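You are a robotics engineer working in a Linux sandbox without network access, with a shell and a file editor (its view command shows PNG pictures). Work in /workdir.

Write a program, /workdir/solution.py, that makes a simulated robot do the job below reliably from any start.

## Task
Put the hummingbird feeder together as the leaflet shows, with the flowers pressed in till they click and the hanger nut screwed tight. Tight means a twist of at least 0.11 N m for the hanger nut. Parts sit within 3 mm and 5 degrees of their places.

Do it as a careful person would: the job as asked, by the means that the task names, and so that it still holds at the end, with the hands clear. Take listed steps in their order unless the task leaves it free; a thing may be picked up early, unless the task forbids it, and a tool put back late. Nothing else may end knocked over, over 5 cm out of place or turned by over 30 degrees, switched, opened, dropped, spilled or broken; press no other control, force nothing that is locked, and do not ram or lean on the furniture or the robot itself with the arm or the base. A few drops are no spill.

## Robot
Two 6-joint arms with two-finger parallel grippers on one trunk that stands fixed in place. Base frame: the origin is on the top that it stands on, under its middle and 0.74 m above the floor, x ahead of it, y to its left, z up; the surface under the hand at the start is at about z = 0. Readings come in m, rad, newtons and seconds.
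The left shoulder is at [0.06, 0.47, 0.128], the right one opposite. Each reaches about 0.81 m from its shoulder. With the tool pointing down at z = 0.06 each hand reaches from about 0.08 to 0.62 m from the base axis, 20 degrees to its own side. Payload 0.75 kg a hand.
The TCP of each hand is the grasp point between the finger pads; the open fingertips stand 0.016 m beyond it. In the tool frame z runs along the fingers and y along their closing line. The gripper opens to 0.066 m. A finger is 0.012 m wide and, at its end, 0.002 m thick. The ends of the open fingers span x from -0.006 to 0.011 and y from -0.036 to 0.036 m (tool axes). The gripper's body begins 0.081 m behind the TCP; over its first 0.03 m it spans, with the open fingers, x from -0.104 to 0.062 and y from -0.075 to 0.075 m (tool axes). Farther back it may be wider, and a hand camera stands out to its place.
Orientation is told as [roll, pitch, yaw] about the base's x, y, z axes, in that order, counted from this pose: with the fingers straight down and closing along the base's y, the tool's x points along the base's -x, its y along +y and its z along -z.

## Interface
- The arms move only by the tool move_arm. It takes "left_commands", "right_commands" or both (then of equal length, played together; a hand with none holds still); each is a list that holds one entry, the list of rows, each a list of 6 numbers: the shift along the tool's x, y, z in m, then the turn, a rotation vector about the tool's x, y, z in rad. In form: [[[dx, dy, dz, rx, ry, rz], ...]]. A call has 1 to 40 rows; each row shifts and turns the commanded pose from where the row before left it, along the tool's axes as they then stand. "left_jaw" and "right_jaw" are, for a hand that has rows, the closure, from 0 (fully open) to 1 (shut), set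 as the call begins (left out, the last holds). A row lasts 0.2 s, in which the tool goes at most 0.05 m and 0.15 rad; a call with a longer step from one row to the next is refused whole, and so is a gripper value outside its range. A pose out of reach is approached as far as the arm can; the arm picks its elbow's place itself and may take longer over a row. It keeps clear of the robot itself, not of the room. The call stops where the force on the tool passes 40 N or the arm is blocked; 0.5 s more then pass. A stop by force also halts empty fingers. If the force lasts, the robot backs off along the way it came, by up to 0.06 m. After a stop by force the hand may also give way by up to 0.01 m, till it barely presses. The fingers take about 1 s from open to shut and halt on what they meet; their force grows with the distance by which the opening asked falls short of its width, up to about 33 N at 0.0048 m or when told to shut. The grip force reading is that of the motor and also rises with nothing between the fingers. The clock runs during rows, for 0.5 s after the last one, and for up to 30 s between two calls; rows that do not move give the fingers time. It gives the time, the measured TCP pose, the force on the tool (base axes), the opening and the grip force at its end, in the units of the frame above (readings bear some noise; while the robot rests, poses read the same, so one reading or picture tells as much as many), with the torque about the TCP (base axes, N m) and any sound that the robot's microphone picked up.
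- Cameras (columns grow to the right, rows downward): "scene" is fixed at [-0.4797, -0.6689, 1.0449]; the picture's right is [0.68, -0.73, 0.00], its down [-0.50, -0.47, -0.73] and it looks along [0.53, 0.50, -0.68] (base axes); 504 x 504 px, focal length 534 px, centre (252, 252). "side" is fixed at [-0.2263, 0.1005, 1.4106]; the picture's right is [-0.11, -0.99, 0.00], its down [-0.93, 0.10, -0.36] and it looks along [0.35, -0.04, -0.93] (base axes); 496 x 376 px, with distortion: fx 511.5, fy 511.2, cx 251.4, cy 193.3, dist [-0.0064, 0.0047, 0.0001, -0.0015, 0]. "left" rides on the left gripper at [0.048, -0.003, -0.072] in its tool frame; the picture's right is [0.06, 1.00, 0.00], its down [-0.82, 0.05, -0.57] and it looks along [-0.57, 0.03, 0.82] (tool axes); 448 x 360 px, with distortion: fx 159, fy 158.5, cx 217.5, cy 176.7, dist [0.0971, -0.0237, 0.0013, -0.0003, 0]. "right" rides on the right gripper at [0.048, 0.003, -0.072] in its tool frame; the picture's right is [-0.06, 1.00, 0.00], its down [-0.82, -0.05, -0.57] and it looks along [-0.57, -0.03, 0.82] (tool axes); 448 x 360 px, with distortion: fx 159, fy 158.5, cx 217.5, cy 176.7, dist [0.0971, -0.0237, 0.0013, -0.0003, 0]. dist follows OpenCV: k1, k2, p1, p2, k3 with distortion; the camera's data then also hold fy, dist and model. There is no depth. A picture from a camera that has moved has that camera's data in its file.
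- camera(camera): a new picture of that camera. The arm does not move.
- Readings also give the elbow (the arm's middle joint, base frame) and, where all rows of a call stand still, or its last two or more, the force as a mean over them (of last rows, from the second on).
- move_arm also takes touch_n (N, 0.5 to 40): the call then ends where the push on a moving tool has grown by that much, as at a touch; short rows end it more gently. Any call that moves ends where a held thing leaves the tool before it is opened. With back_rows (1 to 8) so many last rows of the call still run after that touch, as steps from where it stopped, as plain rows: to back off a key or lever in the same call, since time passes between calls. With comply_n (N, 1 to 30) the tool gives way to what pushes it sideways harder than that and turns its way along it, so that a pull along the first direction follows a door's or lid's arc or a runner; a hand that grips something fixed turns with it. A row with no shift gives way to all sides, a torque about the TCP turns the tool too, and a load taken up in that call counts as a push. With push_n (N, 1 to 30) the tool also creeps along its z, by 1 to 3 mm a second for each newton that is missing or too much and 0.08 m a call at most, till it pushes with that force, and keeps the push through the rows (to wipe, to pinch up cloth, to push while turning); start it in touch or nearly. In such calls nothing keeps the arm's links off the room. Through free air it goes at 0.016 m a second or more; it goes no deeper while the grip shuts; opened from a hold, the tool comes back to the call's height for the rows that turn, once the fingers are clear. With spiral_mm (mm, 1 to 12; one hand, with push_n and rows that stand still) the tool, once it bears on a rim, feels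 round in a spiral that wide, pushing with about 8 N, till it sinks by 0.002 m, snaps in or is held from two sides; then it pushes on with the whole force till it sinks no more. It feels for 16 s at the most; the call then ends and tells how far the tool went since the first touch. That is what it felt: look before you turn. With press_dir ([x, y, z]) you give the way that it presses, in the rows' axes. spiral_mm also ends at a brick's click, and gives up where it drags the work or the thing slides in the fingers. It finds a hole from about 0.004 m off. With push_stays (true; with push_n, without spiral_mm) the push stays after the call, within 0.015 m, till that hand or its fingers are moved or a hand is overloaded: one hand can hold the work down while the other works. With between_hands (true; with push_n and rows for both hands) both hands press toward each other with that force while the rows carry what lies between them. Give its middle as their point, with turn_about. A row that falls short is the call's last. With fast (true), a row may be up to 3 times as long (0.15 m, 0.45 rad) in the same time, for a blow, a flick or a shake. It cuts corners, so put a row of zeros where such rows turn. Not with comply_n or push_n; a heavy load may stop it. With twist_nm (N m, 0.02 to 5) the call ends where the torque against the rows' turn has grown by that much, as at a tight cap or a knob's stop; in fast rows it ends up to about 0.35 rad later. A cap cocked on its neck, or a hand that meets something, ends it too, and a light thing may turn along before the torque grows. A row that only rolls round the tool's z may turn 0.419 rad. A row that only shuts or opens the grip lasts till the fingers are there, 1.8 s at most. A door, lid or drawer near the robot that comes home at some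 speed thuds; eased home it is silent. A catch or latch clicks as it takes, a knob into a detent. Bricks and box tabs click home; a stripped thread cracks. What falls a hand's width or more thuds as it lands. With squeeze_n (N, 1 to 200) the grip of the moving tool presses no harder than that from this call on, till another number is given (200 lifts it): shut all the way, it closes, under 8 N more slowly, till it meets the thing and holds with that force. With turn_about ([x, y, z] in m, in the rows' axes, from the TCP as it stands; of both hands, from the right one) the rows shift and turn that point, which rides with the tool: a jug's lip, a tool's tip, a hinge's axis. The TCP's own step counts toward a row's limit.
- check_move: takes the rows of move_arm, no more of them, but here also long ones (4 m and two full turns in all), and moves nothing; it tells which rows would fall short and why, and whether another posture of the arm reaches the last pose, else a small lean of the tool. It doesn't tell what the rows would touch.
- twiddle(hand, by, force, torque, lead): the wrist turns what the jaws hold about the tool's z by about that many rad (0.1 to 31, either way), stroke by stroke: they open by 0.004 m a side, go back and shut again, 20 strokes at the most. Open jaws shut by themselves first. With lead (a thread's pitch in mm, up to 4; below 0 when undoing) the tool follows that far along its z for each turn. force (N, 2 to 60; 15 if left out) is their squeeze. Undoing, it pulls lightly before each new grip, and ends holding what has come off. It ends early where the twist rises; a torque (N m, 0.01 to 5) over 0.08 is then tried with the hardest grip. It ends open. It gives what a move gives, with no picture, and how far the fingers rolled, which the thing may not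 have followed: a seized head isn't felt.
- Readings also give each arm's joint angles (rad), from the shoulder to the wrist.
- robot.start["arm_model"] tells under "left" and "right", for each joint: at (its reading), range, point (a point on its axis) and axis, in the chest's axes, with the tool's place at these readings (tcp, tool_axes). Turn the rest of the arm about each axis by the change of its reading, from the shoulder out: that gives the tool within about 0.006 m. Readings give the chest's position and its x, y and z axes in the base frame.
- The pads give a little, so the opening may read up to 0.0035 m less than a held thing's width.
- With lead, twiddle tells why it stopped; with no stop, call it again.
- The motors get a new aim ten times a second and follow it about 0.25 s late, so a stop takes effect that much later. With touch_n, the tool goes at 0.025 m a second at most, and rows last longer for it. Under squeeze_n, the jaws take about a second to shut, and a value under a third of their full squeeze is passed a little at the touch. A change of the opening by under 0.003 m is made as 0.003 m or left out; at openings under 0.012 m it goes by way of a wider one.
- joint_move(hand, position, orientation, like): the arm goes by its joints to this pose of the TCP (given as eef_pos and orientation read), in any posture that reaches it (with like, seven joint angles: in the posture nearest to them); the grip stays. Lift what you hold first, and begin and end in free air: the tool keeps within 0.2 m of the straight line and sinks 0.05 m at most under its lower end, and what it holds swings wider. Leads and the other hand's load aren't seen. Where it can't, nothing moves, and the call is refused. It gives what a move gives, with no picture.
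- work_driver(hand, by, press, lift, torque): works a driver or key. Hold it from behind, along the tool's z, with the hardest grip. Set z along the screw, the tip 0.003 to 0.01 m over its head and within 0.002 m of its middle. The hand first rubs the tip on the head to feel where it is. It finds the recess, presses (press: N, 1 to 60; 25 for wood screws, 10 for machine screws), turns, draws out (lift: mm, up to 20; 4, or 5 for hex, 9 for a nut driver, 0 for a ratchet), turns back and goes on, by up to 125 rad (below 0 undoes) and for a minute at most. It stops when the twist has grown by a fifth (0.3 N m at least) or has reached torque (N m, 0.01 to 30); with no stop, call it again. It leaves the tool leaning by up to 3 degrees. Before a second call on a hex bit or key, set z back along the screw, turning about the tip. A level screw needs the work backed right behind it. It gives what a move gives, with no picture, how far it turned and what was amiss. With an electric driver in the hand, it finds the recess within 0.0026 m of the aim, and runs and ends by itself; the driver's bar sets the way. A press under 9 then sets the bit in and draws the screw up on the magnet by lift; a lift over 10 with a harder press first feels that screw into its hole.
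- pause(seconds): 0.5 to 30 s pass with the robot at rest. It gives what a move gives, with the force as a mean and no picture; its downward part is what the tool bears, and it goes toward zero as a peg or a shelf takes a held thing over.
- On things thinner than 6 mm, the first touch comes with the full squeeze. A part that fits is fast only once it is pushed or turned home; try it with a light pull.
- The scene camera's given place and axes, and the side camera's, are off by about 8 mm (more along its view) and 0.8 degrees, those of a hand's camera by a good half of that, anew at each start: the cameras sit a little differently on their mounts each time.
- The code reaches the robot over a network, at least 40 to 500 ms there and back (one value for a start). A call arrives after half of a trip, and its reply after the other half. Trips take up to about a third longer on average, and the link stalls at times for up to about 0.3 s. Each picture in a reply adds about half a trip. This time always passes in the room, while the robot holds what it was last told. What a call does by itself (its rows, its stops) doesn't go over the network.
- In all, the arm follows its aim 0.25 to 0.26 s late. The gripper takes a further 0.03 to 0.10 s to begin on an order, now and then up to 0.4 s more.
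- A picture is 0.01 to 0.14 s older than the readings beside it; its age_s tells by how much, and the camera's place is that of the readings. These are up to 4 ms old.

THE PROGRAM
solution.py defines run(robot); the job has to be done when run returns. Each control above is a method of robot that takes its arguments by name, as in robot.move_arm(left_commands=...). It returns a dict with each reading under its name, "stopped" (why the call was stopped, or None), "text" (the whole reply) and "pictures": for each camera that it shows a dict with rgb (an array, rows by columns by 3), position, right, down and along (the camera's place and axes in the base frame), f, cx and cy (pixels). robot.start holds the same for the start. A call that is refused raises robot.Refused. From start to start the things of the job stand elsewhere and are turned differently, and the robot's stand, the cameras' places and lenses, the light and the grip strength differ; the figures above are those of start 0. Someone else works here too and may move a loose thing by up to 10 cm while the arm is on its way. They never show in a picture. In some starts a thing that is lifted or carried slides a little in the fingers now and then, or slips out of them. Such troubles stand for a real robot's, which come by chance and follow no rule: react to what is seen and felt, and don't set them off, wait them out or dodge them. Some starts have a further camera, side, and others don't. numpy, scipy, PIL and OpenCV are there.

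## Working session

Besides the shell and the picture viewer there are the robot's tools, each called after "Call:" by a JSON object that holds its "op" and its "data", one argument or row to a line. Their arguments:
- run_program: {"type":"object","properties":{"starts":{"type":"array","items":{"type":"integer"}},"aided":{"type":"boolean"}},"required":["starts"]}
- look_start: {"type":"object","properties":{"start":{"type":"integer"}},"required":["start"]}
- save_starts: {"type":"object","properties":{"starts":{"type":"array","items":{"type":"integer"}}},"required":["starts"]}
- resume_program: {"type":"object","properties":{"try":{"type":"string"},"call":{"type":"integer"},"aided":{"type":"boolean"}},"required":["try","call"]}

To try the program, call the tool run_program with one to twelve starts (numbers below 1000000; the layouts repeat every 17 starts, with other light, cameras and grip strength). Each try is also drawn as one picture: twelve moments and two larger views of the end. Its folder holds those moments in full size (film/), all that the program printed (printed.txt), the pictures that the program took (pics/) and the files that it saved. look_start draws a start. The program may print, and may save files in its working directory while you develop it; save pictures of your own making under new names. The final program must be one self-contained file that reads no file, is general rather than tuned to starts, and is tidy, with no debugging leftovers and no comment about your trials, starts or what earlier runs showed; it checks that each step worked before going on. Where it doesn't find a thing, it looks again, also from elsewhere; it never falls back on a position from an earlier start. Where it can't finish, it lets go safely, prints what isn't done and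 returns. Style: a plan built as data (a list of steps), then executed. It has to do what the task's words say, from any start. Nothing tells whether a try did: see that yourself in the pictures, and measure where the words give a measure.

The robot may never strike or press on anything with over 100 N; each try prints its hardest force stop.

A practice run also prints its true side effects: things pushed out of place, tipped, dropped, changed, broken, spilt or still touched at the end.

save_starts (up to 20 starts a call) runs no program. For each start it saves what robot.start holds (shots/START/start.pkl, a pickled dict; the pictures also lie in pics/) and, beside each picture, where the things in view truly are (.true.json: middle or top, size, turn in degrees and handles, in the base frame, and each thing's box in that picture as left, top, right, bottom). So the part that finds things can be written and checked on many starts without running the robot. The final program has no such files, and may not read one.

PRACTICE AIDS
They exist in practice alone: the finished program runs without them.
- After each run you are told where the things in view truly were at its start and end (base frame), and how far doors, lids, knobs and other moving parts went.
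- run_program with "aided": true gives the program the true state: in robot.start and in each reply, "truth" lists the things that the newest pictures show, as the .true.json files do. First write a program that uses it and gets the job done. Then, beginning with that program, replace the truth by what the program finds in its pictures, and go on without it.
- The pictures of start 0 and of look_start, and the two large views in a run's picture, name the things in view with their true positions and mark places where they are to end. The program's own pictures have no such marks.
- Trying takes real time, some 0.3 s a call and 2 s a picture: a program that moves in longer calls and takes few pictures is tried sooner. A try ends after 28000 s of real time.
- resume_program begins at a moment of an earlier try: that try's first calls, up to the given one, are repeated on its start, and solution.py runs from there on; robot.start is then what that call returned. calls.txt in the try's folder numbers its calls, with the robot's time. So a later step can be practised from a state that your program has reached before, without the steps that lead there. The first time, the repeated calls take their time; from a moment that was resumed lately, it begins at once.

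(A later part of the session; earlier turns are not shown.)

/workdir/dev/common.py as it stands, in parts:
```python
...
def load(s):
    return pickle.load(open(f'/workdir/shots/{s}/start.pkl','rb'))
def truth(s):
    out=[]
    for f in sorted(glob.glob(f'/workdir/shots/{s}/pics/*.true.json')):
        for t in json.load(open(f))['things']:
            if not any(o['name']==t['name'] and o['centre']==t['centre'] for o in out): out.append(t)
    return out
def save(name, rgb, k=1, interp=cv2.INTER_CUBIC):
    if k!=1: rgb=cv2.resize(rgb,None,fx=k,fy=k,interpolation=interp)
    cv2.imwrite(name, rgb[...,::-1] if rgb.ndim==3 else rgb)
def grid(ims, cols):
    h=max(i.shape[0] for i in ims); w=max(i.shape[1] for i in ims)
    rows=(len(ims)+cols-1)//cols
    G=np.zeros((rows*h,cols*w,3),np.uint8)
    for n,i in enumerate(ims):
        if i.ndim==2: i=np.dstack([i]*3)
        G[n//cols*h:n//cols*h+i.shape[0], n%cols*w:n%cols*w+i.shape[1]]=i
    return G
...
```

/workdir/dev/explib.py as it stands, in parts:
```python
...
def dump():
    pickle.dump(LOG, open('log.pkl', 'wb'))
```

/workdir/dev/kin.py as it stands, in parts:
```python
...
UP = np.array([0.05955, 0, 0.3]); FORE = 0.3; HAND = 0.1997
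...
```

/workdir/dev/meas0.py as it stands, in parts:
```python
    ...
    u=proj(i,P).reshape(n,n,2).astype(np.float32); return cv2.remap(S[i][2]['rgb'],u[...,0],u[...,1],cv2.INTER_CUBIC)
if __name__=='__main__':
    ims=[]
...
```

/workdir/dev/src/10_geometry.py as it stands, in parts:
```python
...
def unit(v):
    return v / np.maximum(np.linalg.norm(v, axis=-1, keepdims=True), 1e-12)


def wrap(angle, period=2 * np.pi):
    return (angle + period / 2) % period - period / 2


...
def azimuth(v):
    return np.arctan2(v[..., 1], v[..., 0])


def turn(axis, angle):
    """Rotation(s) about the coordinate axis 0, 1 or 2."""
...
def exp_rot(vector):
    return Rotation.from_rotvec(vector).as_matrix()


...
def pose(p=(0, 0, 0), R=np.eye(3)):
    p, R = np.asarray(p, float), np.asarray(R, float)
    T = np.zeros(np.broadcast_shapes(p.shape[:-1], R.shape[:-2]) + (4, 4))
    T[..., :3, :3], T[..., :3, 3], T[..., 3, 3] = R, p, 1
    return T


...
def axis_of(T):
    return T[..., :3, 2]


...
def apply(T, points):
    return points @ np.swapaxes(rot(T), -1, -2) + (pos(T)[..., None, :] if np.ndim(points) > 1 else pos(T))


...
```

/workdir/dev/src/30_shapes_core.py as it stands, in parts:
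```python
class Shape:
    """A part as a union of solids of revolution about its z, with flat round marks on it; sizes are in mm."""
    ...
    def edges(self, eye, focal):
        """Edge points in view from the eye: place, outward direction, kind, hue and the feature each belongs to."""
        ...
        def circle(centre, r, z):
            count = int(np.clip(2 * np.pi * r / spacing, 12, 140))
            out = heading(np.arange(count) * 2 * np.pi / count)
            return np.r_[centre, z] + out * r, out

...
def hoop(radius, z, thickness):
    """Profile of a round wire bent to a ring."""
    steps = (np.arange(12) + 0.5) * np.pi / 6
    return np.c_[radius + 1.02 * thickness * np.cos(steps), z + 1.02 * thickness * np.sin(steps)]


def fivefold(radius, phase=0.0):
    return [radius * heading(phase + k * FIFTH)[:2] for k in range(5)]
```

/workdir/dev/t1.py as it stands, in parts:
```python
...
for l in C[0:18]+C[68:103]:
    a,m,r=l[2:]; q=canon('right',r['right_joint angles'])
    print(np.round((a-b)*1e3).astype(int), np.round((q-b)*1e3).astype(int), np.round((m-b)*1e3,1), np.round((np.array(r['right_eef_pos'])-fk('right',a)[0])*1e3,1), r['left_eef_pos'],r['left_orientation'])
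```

View /workdir/dev/g1.png

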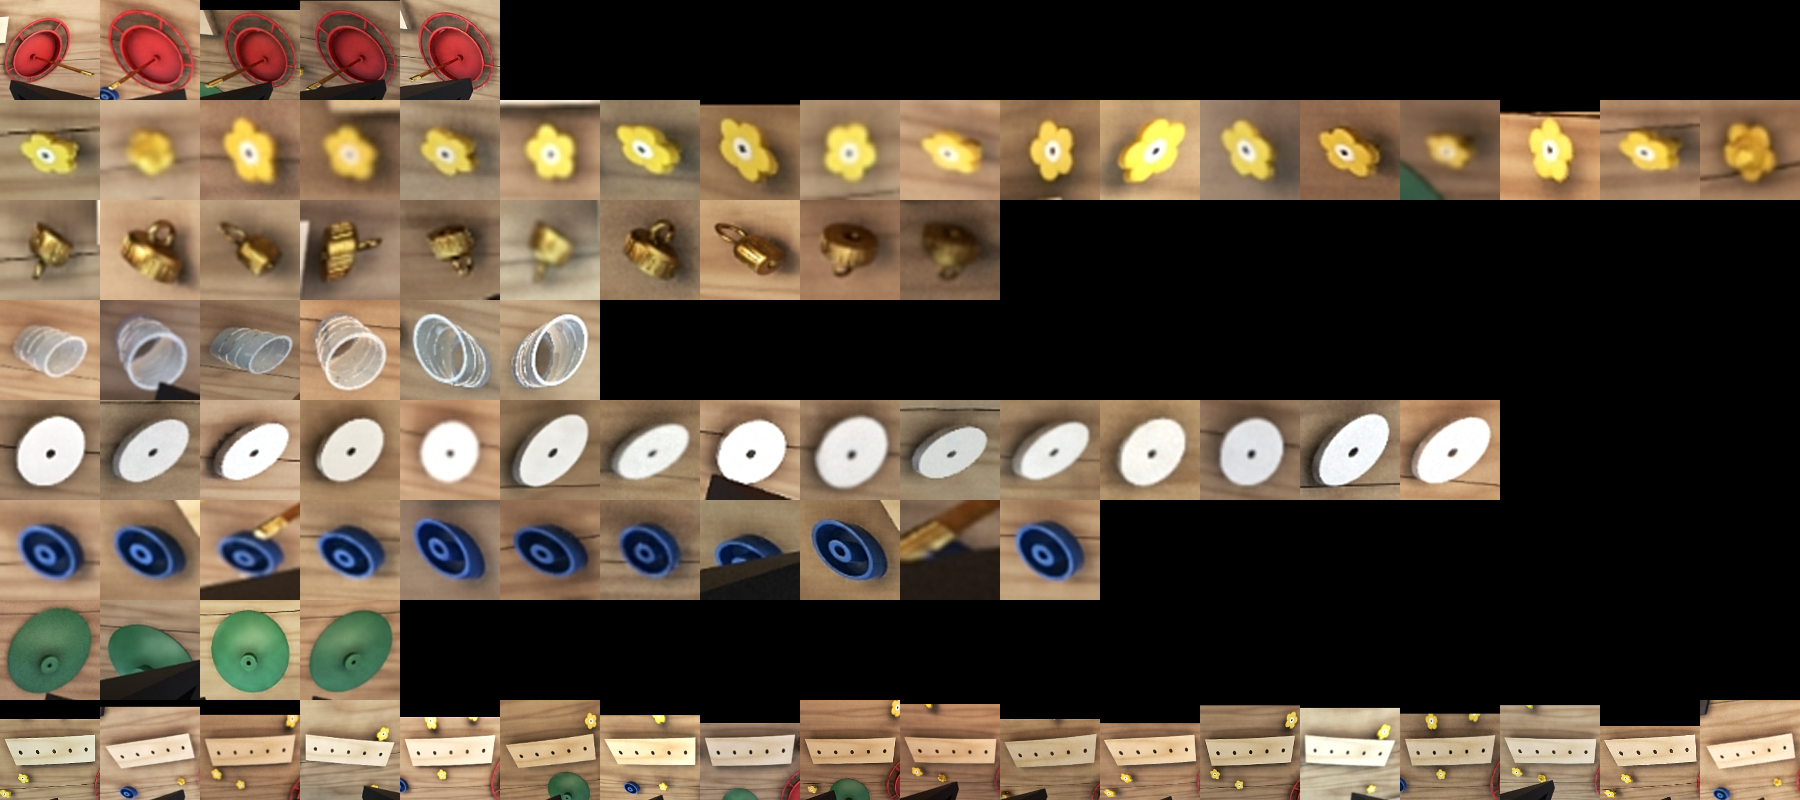

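```bash
cd /workdir/dev; cat > src/00_head.py <<'EOF'
"""Assembles a hummingbird feeder with two arms and their hand cameras."""

import cv2
import numpy as np
from scipy.spatial.transform import Rotation

EOF
cat > src/29_shapes_head.py <<'EOF'
# ---------------------------------------------------------------- the parts

FIFTH = 2 * np.pi / 5
RED, YELLOW, GREEN, BLUE, WHITE, CLEAR, BRASS, DARK = range(1, 9)
OUTLINE, STEP, CREASE, MARK = range(4)
EOF
cat > src/31_shapes.py <<'EOF'
MIDDLE = (0, 0)
SHAPES = {
    'basin': Shape(RED, [
        (MIDDLE, [(0, 0), (66, 0), (66, 30), (62, 30), (62, 4), (6.5, 4), (6.5, 24), (0, 24)], RED),
        (MIDDLE, hoop(90, 20, 3), RED),
        (MIDDLE, [(0, 24), (2.75, 24), (2.75, 195), (0, 195)], BRASS)],
        bars=[(*a, 20, *b, 20, 2.5) for a, b in zip(fivefold(70), fivefold(84))]),
    'cover': Shape(RED, [
        (MIDDLE, [(3.5, 8), (58, 8), (58, 0), (61.5, 0), (61.5, 8), (69, 8), (69, 14), (28.5, 14), (28.5, 27), (25.5, 27),
                  (25.5, 14), (3.5, 14)], RED)],
        marks=[(*c, 14, 3.8) for c in fivefold(47.5)] + [(0, 0, 14, 3.5)]),
    'tube': Shape(CLEAR, [(MIDDLE, [(22, 0), (25, 0), (25, 85), (22, 85)], CLEAR)]),
    'stopper': Shape(WHITE, [(MIDDLE, [(3.5, 0), (21.5, 0), (21.5, 9), (27, 9), (27, 17), (3.5, 17)], WHITE)],
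                     marks=[(0, 0, 17, 3.5)]),
    'shade': Shape(GREEN, [(MIDDLE, [(3.5, 15), (12, 15), (75, 0), (75, 2.5), (12, 23), (12, 41), (3.5, 41)], GREEN)],
                   marks=[(0, 0, 41, 3.5)]),
    'moat': Shape(BLUE, [(MIDDLE, [(3.5, 0), (22, 0), (22, 22), (19, 22), (19, 3), (7.5, 3), (7.5, 22), (3.5, 22)], BLUE)],
                  marks=[(0, 0, 22, 3.5)]),
    'flower': Shape(YELLOW, [(c, [(0, 16), (5.8, 16), (5.8, 24), (0, 24)], YELLOW) for c in fivefold(8.2)] + [
        (MIDDLE, [(0, 0), (3.3, 0), (3.3, 16), (4.7, 16), (4.7, 24.2), (0, 24.2)], YELLOW)],
        marks=[(0, 0, 25, 1.5), (0, 0, 25, 4.7)]),
    'nut': Shape(BRASS, [(MIDDLE, [(0, 0), (14, 0), (14, 15), (10, 19), (0, 19)], BRASS)]),
}
EOF
cat > src/40_picture.py <<'EOF'
# ---------------------------------------------------------------- pictures

def ramp(x, low, high):
    return np.clip((x - low) / (high - low), 0, 1)


def sample(image, uv):
    flat = np.ascontiguousarray(uv, np.float32).reshape(-1, uv.shape[-2], 2)
    out = cv2.remap(image, flat, None, cv2.INTER_LINEAR, borderMode=cv2.BORDER_REPLICATE)
    return out.reshape(uv.shape[:-1] + image.shape[2:])


class Picture:
    """A camera's picture, with its lens and a map for each part colour, judged against the table's own colour."""

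    def __init__(self, data):
        self.rgb = data['rgb'].astype(np.float32)
        self.size = np.array(self.rgb.shape[1::-1])
        self.focal = np.array([data['f'], data.get('fy', data['f'])], float)
        self.centre = np.array([data['cx'], data['cy']], float)
        self.dist = np.array(data.get('dist', np.zeros(5)), float)
        axes = Rotation.from_matrix(np.array([data['right'], data['down'], data['along']]).T)
        self.told = pose(data['position'], axes.as_matrix())
        self.blocked = np.zeros(self.rgb.shape[:2], np.float32)
        self.maps = {}

    def project(self, X):
        """Pixels of points in the camera's frame; those outside the lens's field land far off."""
        x, y = (X[..., k] / np.maximum(X[..., 2], 1e-6) for k in (0, 1))
        r2 = np.minimum(x * x + y * y, 3.6)
        k1, k2, p1, p2, k3 = self.dist
        gain = 1 + r2 * (k1 + r2 * (k2 + r2 * k3))
        x, y = np.clip(x, -9, 9), np.clip(y, -9, 9)
        bent = np.stack([x * gain + 2 * p1 * x * y + p2 * (r2 + 2 * x * x), y * gain + p1 * (r2 + 2 * y * y) + 2 * p2 * x * y], -1)
        return bent * self.focal + self.centre

    def rays(self, uv):
        uv = np.asarray(uv, float)
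        flat = np.concatenate([(uv - self.centre) / self.focal, np.ones(uv.shape[:-1] + (1,))], -1)
        for _ in range(10):
            flat[..., :2] += 0.85 * (uv - self.project(flat)) / self.focal
        return unit(flat)

    def inside(self, uv, margin=2):
        return ((uv >= margin) & (uv <= self.size - 1 - margin)).all(-1)

    def free(self, uv, margin=2):
        return self.inside(uv, margin) & (sample(self.blocked, uv) < 0.3)

    def classify(self, wood):
        """Builds the colour maps; wood is the table's colour in this picture."""
        soft = cv2.GaussianBlur(self.rgb, (0, 0), 0.6)
        r, g, b = np.moveaxis(np.log(soft * (np.mean(wood) / wood) + 0.07 * np.mean(wood)), -1, 0).astype(np.float32)
        warm, gold = r - g, g - b
        light = np.log(soft.mean(-1) / np.mean(wood) + 0.02).astype(np.float32)
        self.warm, self.gold, self.light = warm, gold, light
        lit = ramp(light, -2.2, -1.5)
        self.maps = {
            RED: ramp(warm, 0.12, 0.5) * ramp(warm - gold, 0.1, 0.5) * lit,
            YELLOW: ramp(gold, 0.12, 0.5) * ramp(gold - warm, 0.05, 0.4) * lit,
            BRASS: ramp(gold, 0.08, 0.38) * ramp(gold + 0.5 * warm, 0.05, 0.3) * ramp(gold - 0.3 * warm, 0.0, 0.15) * lit,
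            GREEN: ramp(-warm, 0.2, 0.45) * ramp(gold - 0.6 * warm, -0.02, 0.18) * lit,
            BLUE: ramp(-warm, 0.2, 0.45) * ramp(-gold, 0.35, 0.65),
            WHITE: ramp(-gold - warm, 0.15, 0.4) * ramp(light, -0.35, 0.1) * ramp(warm, -0.6, -0.45),
            CLEAR: ramp(-gold - warm, 0.05, 0.35) * ramp(light, -0.45, -0.05) * ramp(warm, -0.6, -0.45),
            DARK: ramp(-light, 0.3, 1.0),
        }

    def find_edges(self, uv, normal, kind, hue, reach):
        """How far along each normal the picture's edge lies, and how clear it is (0 where none is found)."""
        steps = np.arange(-2 * reach - 6, 2 * reach + 6.5) / 2
        line = uv[:, None] + normal[:, None] * steps[:, None]
        side = normal[:, None, ::-1] * [0.8, -0.8]
        colour = (sample(self.rgb, line) + sample(self.rgb, line + side) + sample(self.rgb, line - side)) / 3
        slope = colour[:, 2:] - colour[:, :-2]
        strength = np.linalg.norm(slope, axis=-1)[:, 3:-3]
        level = np.linalg.norm(colour[:, 4:-4], axis=-1) + 40
        inner, outer = np.zeros((2,) + strength.shape)
        for h in np.unique(hue):
            score = sample(self.maps[h], line[hue == h])
            inner[hue == h] = np.maximum.reduce([score[:, :-8], score[:, 1:-7], score[:, 2:-6]])
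            outer[hue == h] = np.minimum(score[:, 7:-1], score[:, 8:])
        gate = np.select([kind[:, None] == OUTLINE, kind[:, None] == MARK],
                         [ramp(inner - outer, 0.1, 0.6), (slope.sum(-1)[:, 3:-3] > 0) * ramp(outer, 0.05, 0.4)],
                         ramp(np.minimum(inner, outer), 0.15, 0.5))
        steps = steps[5:-5]
        peak = (strength[:, 1:-1] >= strength[:, :-2]) & (strength[:, 1:-1] > strength[:, 2:])
        merit = (gate * ramp(strength / level, 0.015, 0.14) * (1 + strength / level))[:, 1:-1] * peak
        best = np.argmax(merit * np.exp(-0.5 * (steps / (0.6 * reach + 0.5)) ** 2), 1)
        rows = np.arange(len(uv))
        before, at, after = (strength[rows, best + k] for k in range(3))
        offset = steps[best] + np.clip(0.25 * (before - after) / np.minimum(before - 2 * at + after, -1e-6), -0.25, 0.25)
        return offset, np.minimum(merit[rows, best], 1) * self.free(uv + normal * offset[:, None])
EOF
cat > lib.py <<'EOF'
import glob as _g
for _f in sorted(_g.glob('/workdir/dev/src/*.py')): exec(compile(open(_f).read(),_f,'exec'))
EOF
cat > t2.py <<'EOF'
from common import *
exec(open('lib.py').read())
ims=[]
for s,h in [(0,'left'),(1,'right'),(3,'right'),(5,'right'),(7,'right'),(9,'right'),(13,'right'),(15,'right'),(19,'left'),(22,'left'),(25,'right'),(31,'left')]:
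    P=Picture(load(s)['pictures'][h]); top=P.rgb[:130].reshape(-1,3); top=top[top.max(1)>60]; wood=np.median(top,0); P.classify(wood)
    m=P.maps; out=m[RED][...,None]*[255,0,0]+m[GREEN][...,None]*[0,255,0]+m[BLUE][...,None]*[0,0,255]+m[CLEAR][...,None]*[0,130,130]+m[WHITE][...,None]*[255,120,120]+m[YELLOW][...,None]*[0,255,0]+m[BRASS][...,None]*[255,0,0]
    ims+=[P.rgb[:240].astype(np.uint8),np.clip(out[:240],0,255).astype(np.uint8)]; print(s,wood)
save('g1.png',grid(ims,4))
EOF
python3 t2.py
```

```text
0 [190. 141. 100.]
1 [198. 165. 134.]
3 [169. 129.  95.]
5 [206. 169. 133.]
7 [192. 158. 120.]
9 [205. 160. 123.]
13 [149. 121.  99.]
15 [168. 118.  86.]
19 [156. 125. 102.]
22 [150. 111.  83.]
25 [197. 152. 111.]
31 [154. 116.  90.]
```

View /workdir/dev/g1.png

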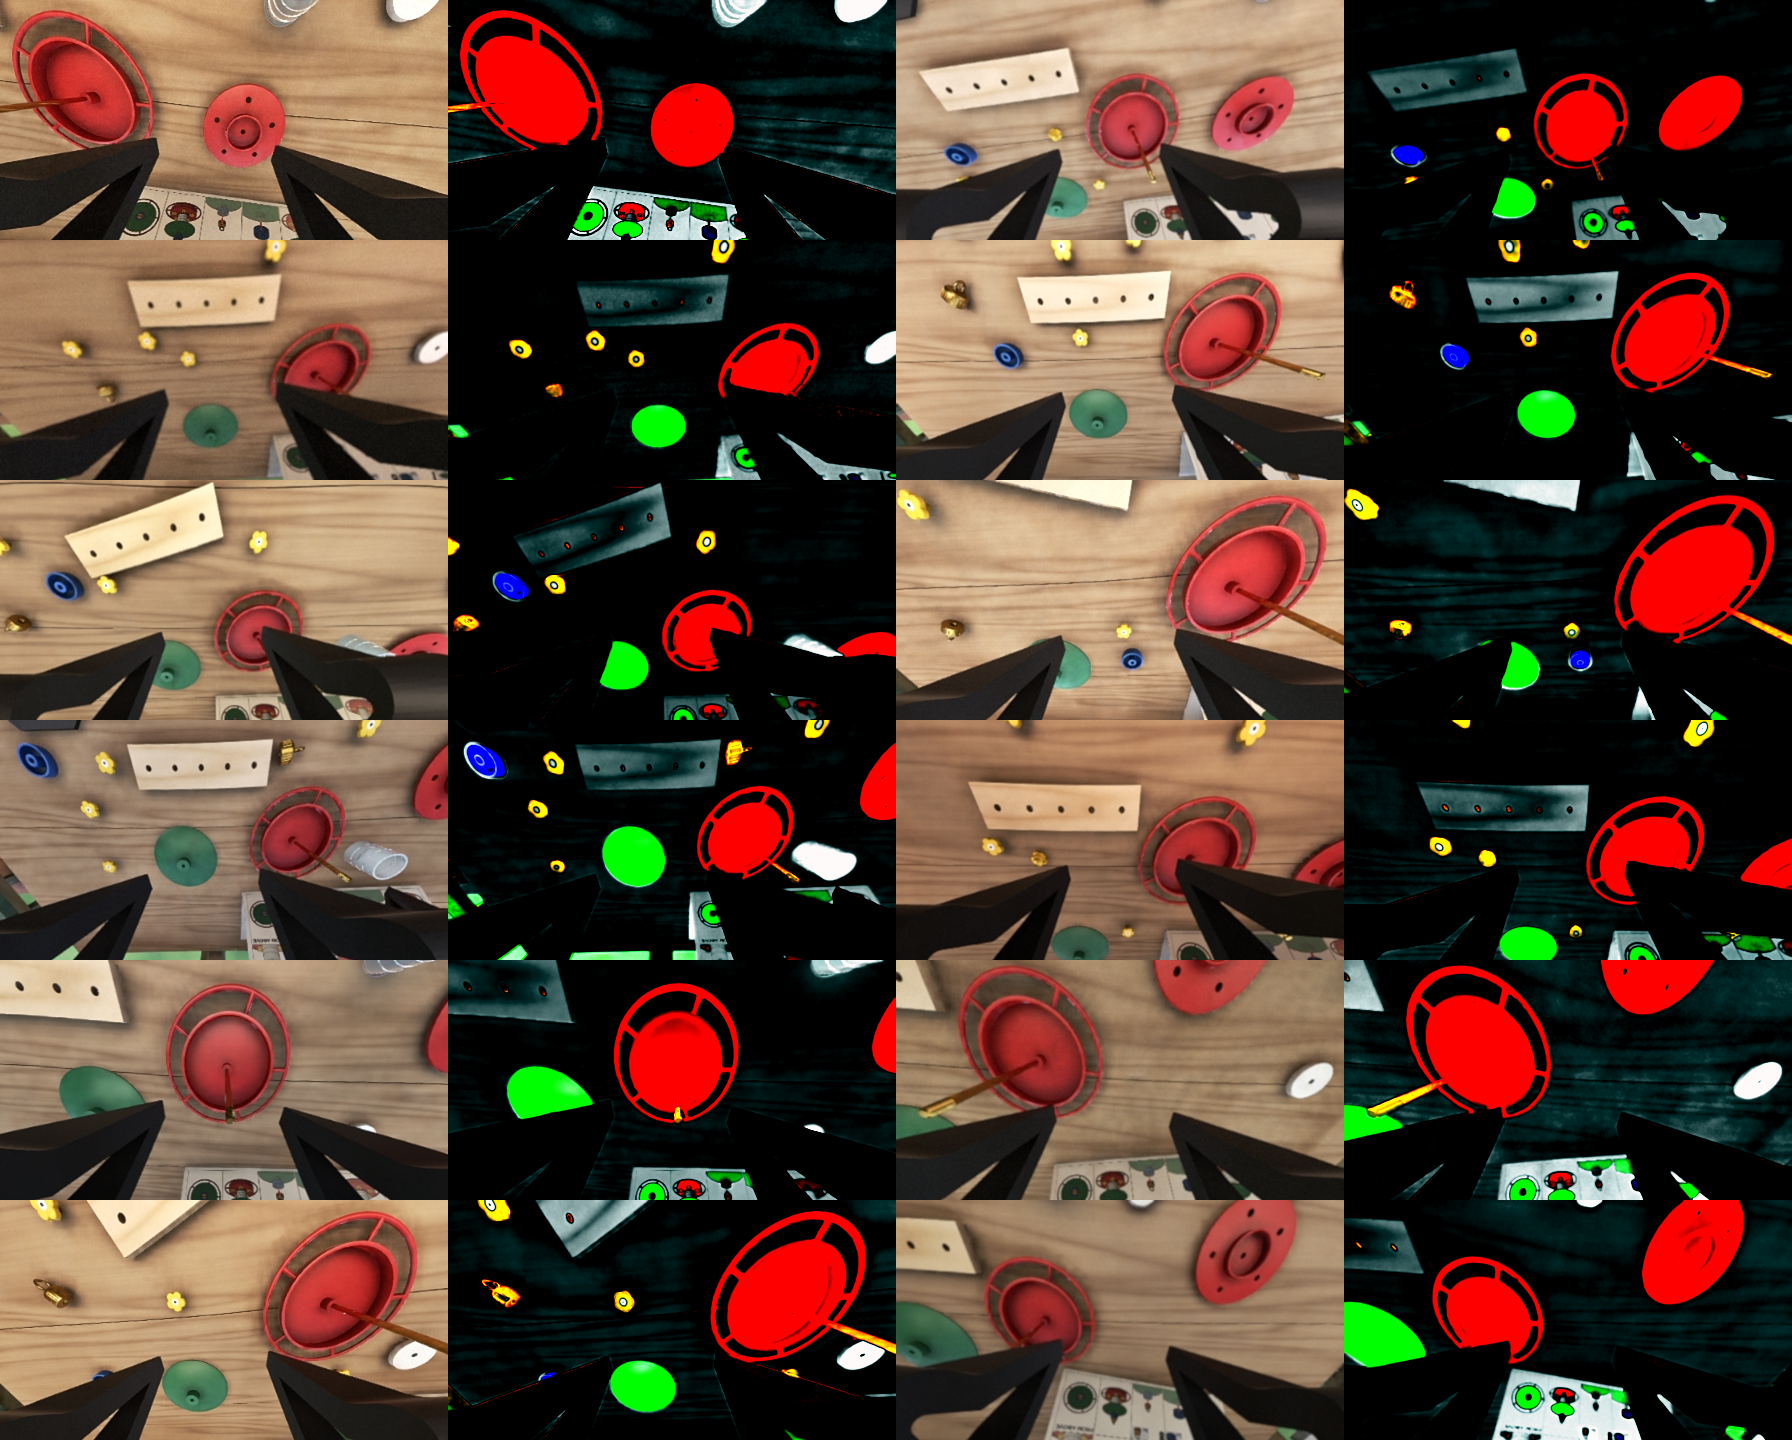

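```bash
cd /workdir/dev; cat > src/20_kinematics.py <<'EOF'
# ---------------------------------------------------------------- arm kinematics

HANDS = ('left', 'right')
UPPER_ARM, FOREARM, HAND_LENGTH = np.array([0.05955, 0.0, 0.3]), 0.3, 0.1997
LINK_TO_TOOL = np.array([[0.0, 0, 1], [0, 1, 0], [-1, 0, 0]])
TOOL_DOWN = np.diag([-1.0, 1, -1])
JOINT_LOW = np.array([-2.6, -1.6, 0.42, -2.85, 0.12, -2.88])
JOINT_HIGH = np.array([2.6, 1.15, 2.85, 2.85, 2.1, 2.88])


def linkage(shoulder, q):
    """Points on the six joint axes, the axes, and the tool's pose, for joint angles q."""
    q = np.moveaxis(q, -1, 0)
    waist = turn(2, q[0])
    elbow = shoulder + waist @ turn(1, q[1]) @ UPPER_ARM
    fore = waist @ turn(1, q[1] + q[2] - np.pi / 2)
    wrist = elbow + fore[..., 0] * FOREARM
    rolled = fore @ turn(0, q[3])
    R = rolled @ turn(1, q[4]) @ turn(0, q[5]) @ LINK_TO_TOOL
    base = np.broadcast_to(shoulder, elbow.shape)
    points = np.stack([base, base, elbow, wrist, wrist, wrist], -2)
    axes = np.stack([waist[..., 2], waist[..., 1], waist[..., 1], fore[..., 0], rolled[..., 1], R[..., 2]], -2)
    return points, axes, pose(wrist + R[..., 2] * HAND_LENGTH, R)


def solve_joints(shoulder, T, like=None):
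    """Joint angles for tool poses (elbow up); out of reach gives a stretched elbow."""
    w = pos(T) - axis_of(T) * HAND_LENGTH - shoulder
    upper, lean = np.linalg.norm(UPPER_ARM), np.arctan2(UPPER_ARM[0], UPPER_ARM[2])
    bend = np.arccos(np.clip(((w * w).sum(-1) - upper ** 2 - FOREARM ** 2) / (2 * upper * FOREARM), -1, 1))
    q0, q2 = azimuth(w), bend + lean
    q1 = (np.arctan2(np.hypot(w[..., 0], w[..., 1]), w[..., 2]) - lean
          - np.arctan2(FOREARM * np.sin(bend), upper + FOREARM * np.cos(bend)))
    M = np.swapaxes(turn(2, q0) @ turn(1, q1 + q2 - np.pi / 2), -1, -2) @ rot(T) @ LINK_TO_TOOL.T
    q = np.stack([q0, q1, q2, np.arctan2(M[..., 1, 0], -M[..., 2, 0]), np.arccos(np.clip(M[..., 0, 0], -1, 1)),
                  np.arctan2(M[..., 0, 1], M[..., 0, 2])], -1)
    if like is None:
        return q
    one, other = (wrap(v - like) for v in (q, q * [1, 1, 1, 1, -1, 1] + [0, 0, 0, np.pi, 0, np.pi]))
    return like + np.where((np.abs(one).sum(-1) <= np.abs(other).sum(-1))[..., None], one, other)


def gravity_torques(points, axes, T):
    """Roughly what the links' weight asks of each joint (N m)."""
    shoulder, elbow, wrist = points[0], points[2], points[3]
    weights = [(1, 8.0, shoulder + 0.7 * (elbow - shoulder)), (2, 3.2, elbow + 0.35 * (wrist - elbow)),
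               (3, 4.0, elbow + 0.83 * (wrist - elbow)), (5, 7.0, apply(T, np.array([-0.012, 0, -0.115])))]
    return np.array([sum(np.cross(at - points[j], -UP * w) @ axes[j] for link, w, at in weights if link >= j) for j in range(6)])


def read_tool(reply, hand):
    return pose(reply[hand + '_eef_pos'], Rotation.from_euler('xyz', reply[hand + '_orientation']).as_matrix() @ TOOL_DOWN)


def read_joints(reply, hand):
    mirror = 1 if hand == 'right' else -1
    return np.delete(reply[hand + '_joint angles'], 2) * [mirror, 1, 1, mirror, 1, mirror]
EOF
cat > batch.py <<'EOF'
from common import *
exec(open('lib.py').read())
import sys, meas0
SH={'left':np.array([.06,.47,.128]),'right':np.array([.06,-.47,.128])}
S=meas0.S; n=len(S)
mount={}
for h in SH:
    M=np.array([inv(read_tool(s[3],h))@Picture(s[2]).told for s in S if s[1]==h]); mount[h]=pose(np.median(pos(M),0),Rotation.from_matrix(rot(M)).mean().as_matrix())
masks={}
for h in SH:
    g=np.array([cv2.GaussianBlur(s[2]['rgb'].max(2),(5,5),0) for s in S if s[1]==h]); masks[h]=cv2.dilate((np.percentile(g,75,axis=0)<70).astype(np.uint8),np.ones((7,7))).astype(np.float32)
PIC=[];Q=[]
for s in S:
    P=Picture(s[2]); h=s[1]; P.blocked=masks[h]; t=P.rgb[:110].reshape(-1,3); ok=(t.max(1)>60)&(t[:,0]>1.1*t[:,1])&(t[:,0]<1.6*t[:,1])&(t[:,1]>1.15*t[:,2])&(t[:,1]<1.8*t[:,2]); P.classify(np.median(t[ok],0)); PIC.append(P)
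    q=read_joints(s[3],h); q2=solve_joints(SH[h],P.told@inv(mount[h]),q); Q.append(q2 if q[2]>0.4 else q)
NAME={'feeder basin':'basin','feeder cover':'cover','nectar tube':'tube','tube stopper':'stopper','rain shade':'shade','ant moat':'moat','feeding flower':'flower'}
OB=[[NAME[t['name']],np.array([*t['centre'][:2],0.0]),t['yaw']*DEG+{'feeder basin':36,'feeder cover':18}.get(t['name'],0)*DEG] for t in truth(0) if t['name'] in NAME]
C0={'left':[28.2,-12.4,3.8,-71.7,12.3,-6.1,-4.4,1.6,1.2,3.5,2.2,-6.2],'right':[-24.5,-18,5.5,95.4,-18.3,.7,-2.6,-1.8,-4.1,6,3.2,.8]}
def kin(h,q,c):
    T=linkage(SH[h],q+c[:6])[2]; return T@pose(c[6:9],exp_rot(c[9:12]))@mount[h]
if __name__=='__main__':
    CAM=[meas0.T[i] if meas0.cnt[i]>50 else kin(S[i][1],Q[i],np.array(C0[S[i][1]])*1e-3) for i in range(n)]
    pickle.dump(CAM,open('cam0.pkl','wb'))
def overlay(i,cam,obs,k=3,box=None):
    P=PIC[i]; im=cv2.resize(P.rgb.astype(np.uint8),None,fx=k,fy=k,interpolation=cv2.INTER_CUBIC); c=None
    for name,p,yaw in obs:
        T=inv(cam)@pose(p,turn(2,yaw))
        if pos(T)[2]<0.02: continue
        X,side,kind,hue,f=SHAPES[name].edges(pos(inv(T)),159); u=P.project(apply(T,X))
        for v,kd in zip(u,kind):
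            if abs(v).max()<999: cv2.circle(im,(int(((v[0]+.5)*k-.5)*16),int(((v[1]+.5)*k-.5)*16)),18,[(0,255,0),(0,255,255),(255,255,255),(255,0,255)][kd],-1,cv2.LINE_AA,4)
    if box is not None:
        u=np.clip(u,0,[447,359]); c=((u.min(0)+u.max(0))/2*k).astype(int); w=int((np.ptp(u,axis=0).max()/2+6)*k); im=cv2.copyMakeBorder(im,w,w,w,w,0)[c[1]:c[1]+2*w,c[0]:c[0]+2*w]; im=cv2.resize(im,(box,box),interpolation=cv2.INTER_AREA)
    return im[::-1,::-1]
if __name__=='__main__':
    g=lambda i,j,k=6: overlay(i,CAM[i],[OB[j]],k,440)
    print([(j,o[0],o[1]) for j,o in enumerate(OB)])
    save('g1.png',grid([g(30,0,3),g(27,0,3),g(8,1,3),g(12,1),g(14,2),g(12,3),g(26,4,3),g(15,4),g(21,5),g(23,5),g(15,10),g(17,10)],4))
EOF
python3 batch.py
```

```text
[(0, 'basin', array([0.361, 0.019, 0.   ])), (1, 'cover', array([0.384, 0.259, 0.   ])), (2, 'tube', array([0.229, 0.282, 0.   ])), (3, 'stopper', array([0.214, 0.419, 0.   ])), (4, 'shade', array([ 0.513, -0.276,  0.   ])), (5, 'moat', array([ 0.167, -0.239,  0.   ])), (6, 'flower', array([ 0.18 , -0.147,  0.   ])), (7, 'flower', array([ 0.17 , -0.326,  0.   ])), (8, 'flower', array([ 0.365, -0.368,  0.   ])), (9, 'flower', array([ 0.504, -0.061,  0.   ])), (10, 'flower', array([ 0.322, -0.294,  0.   ]))]
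```

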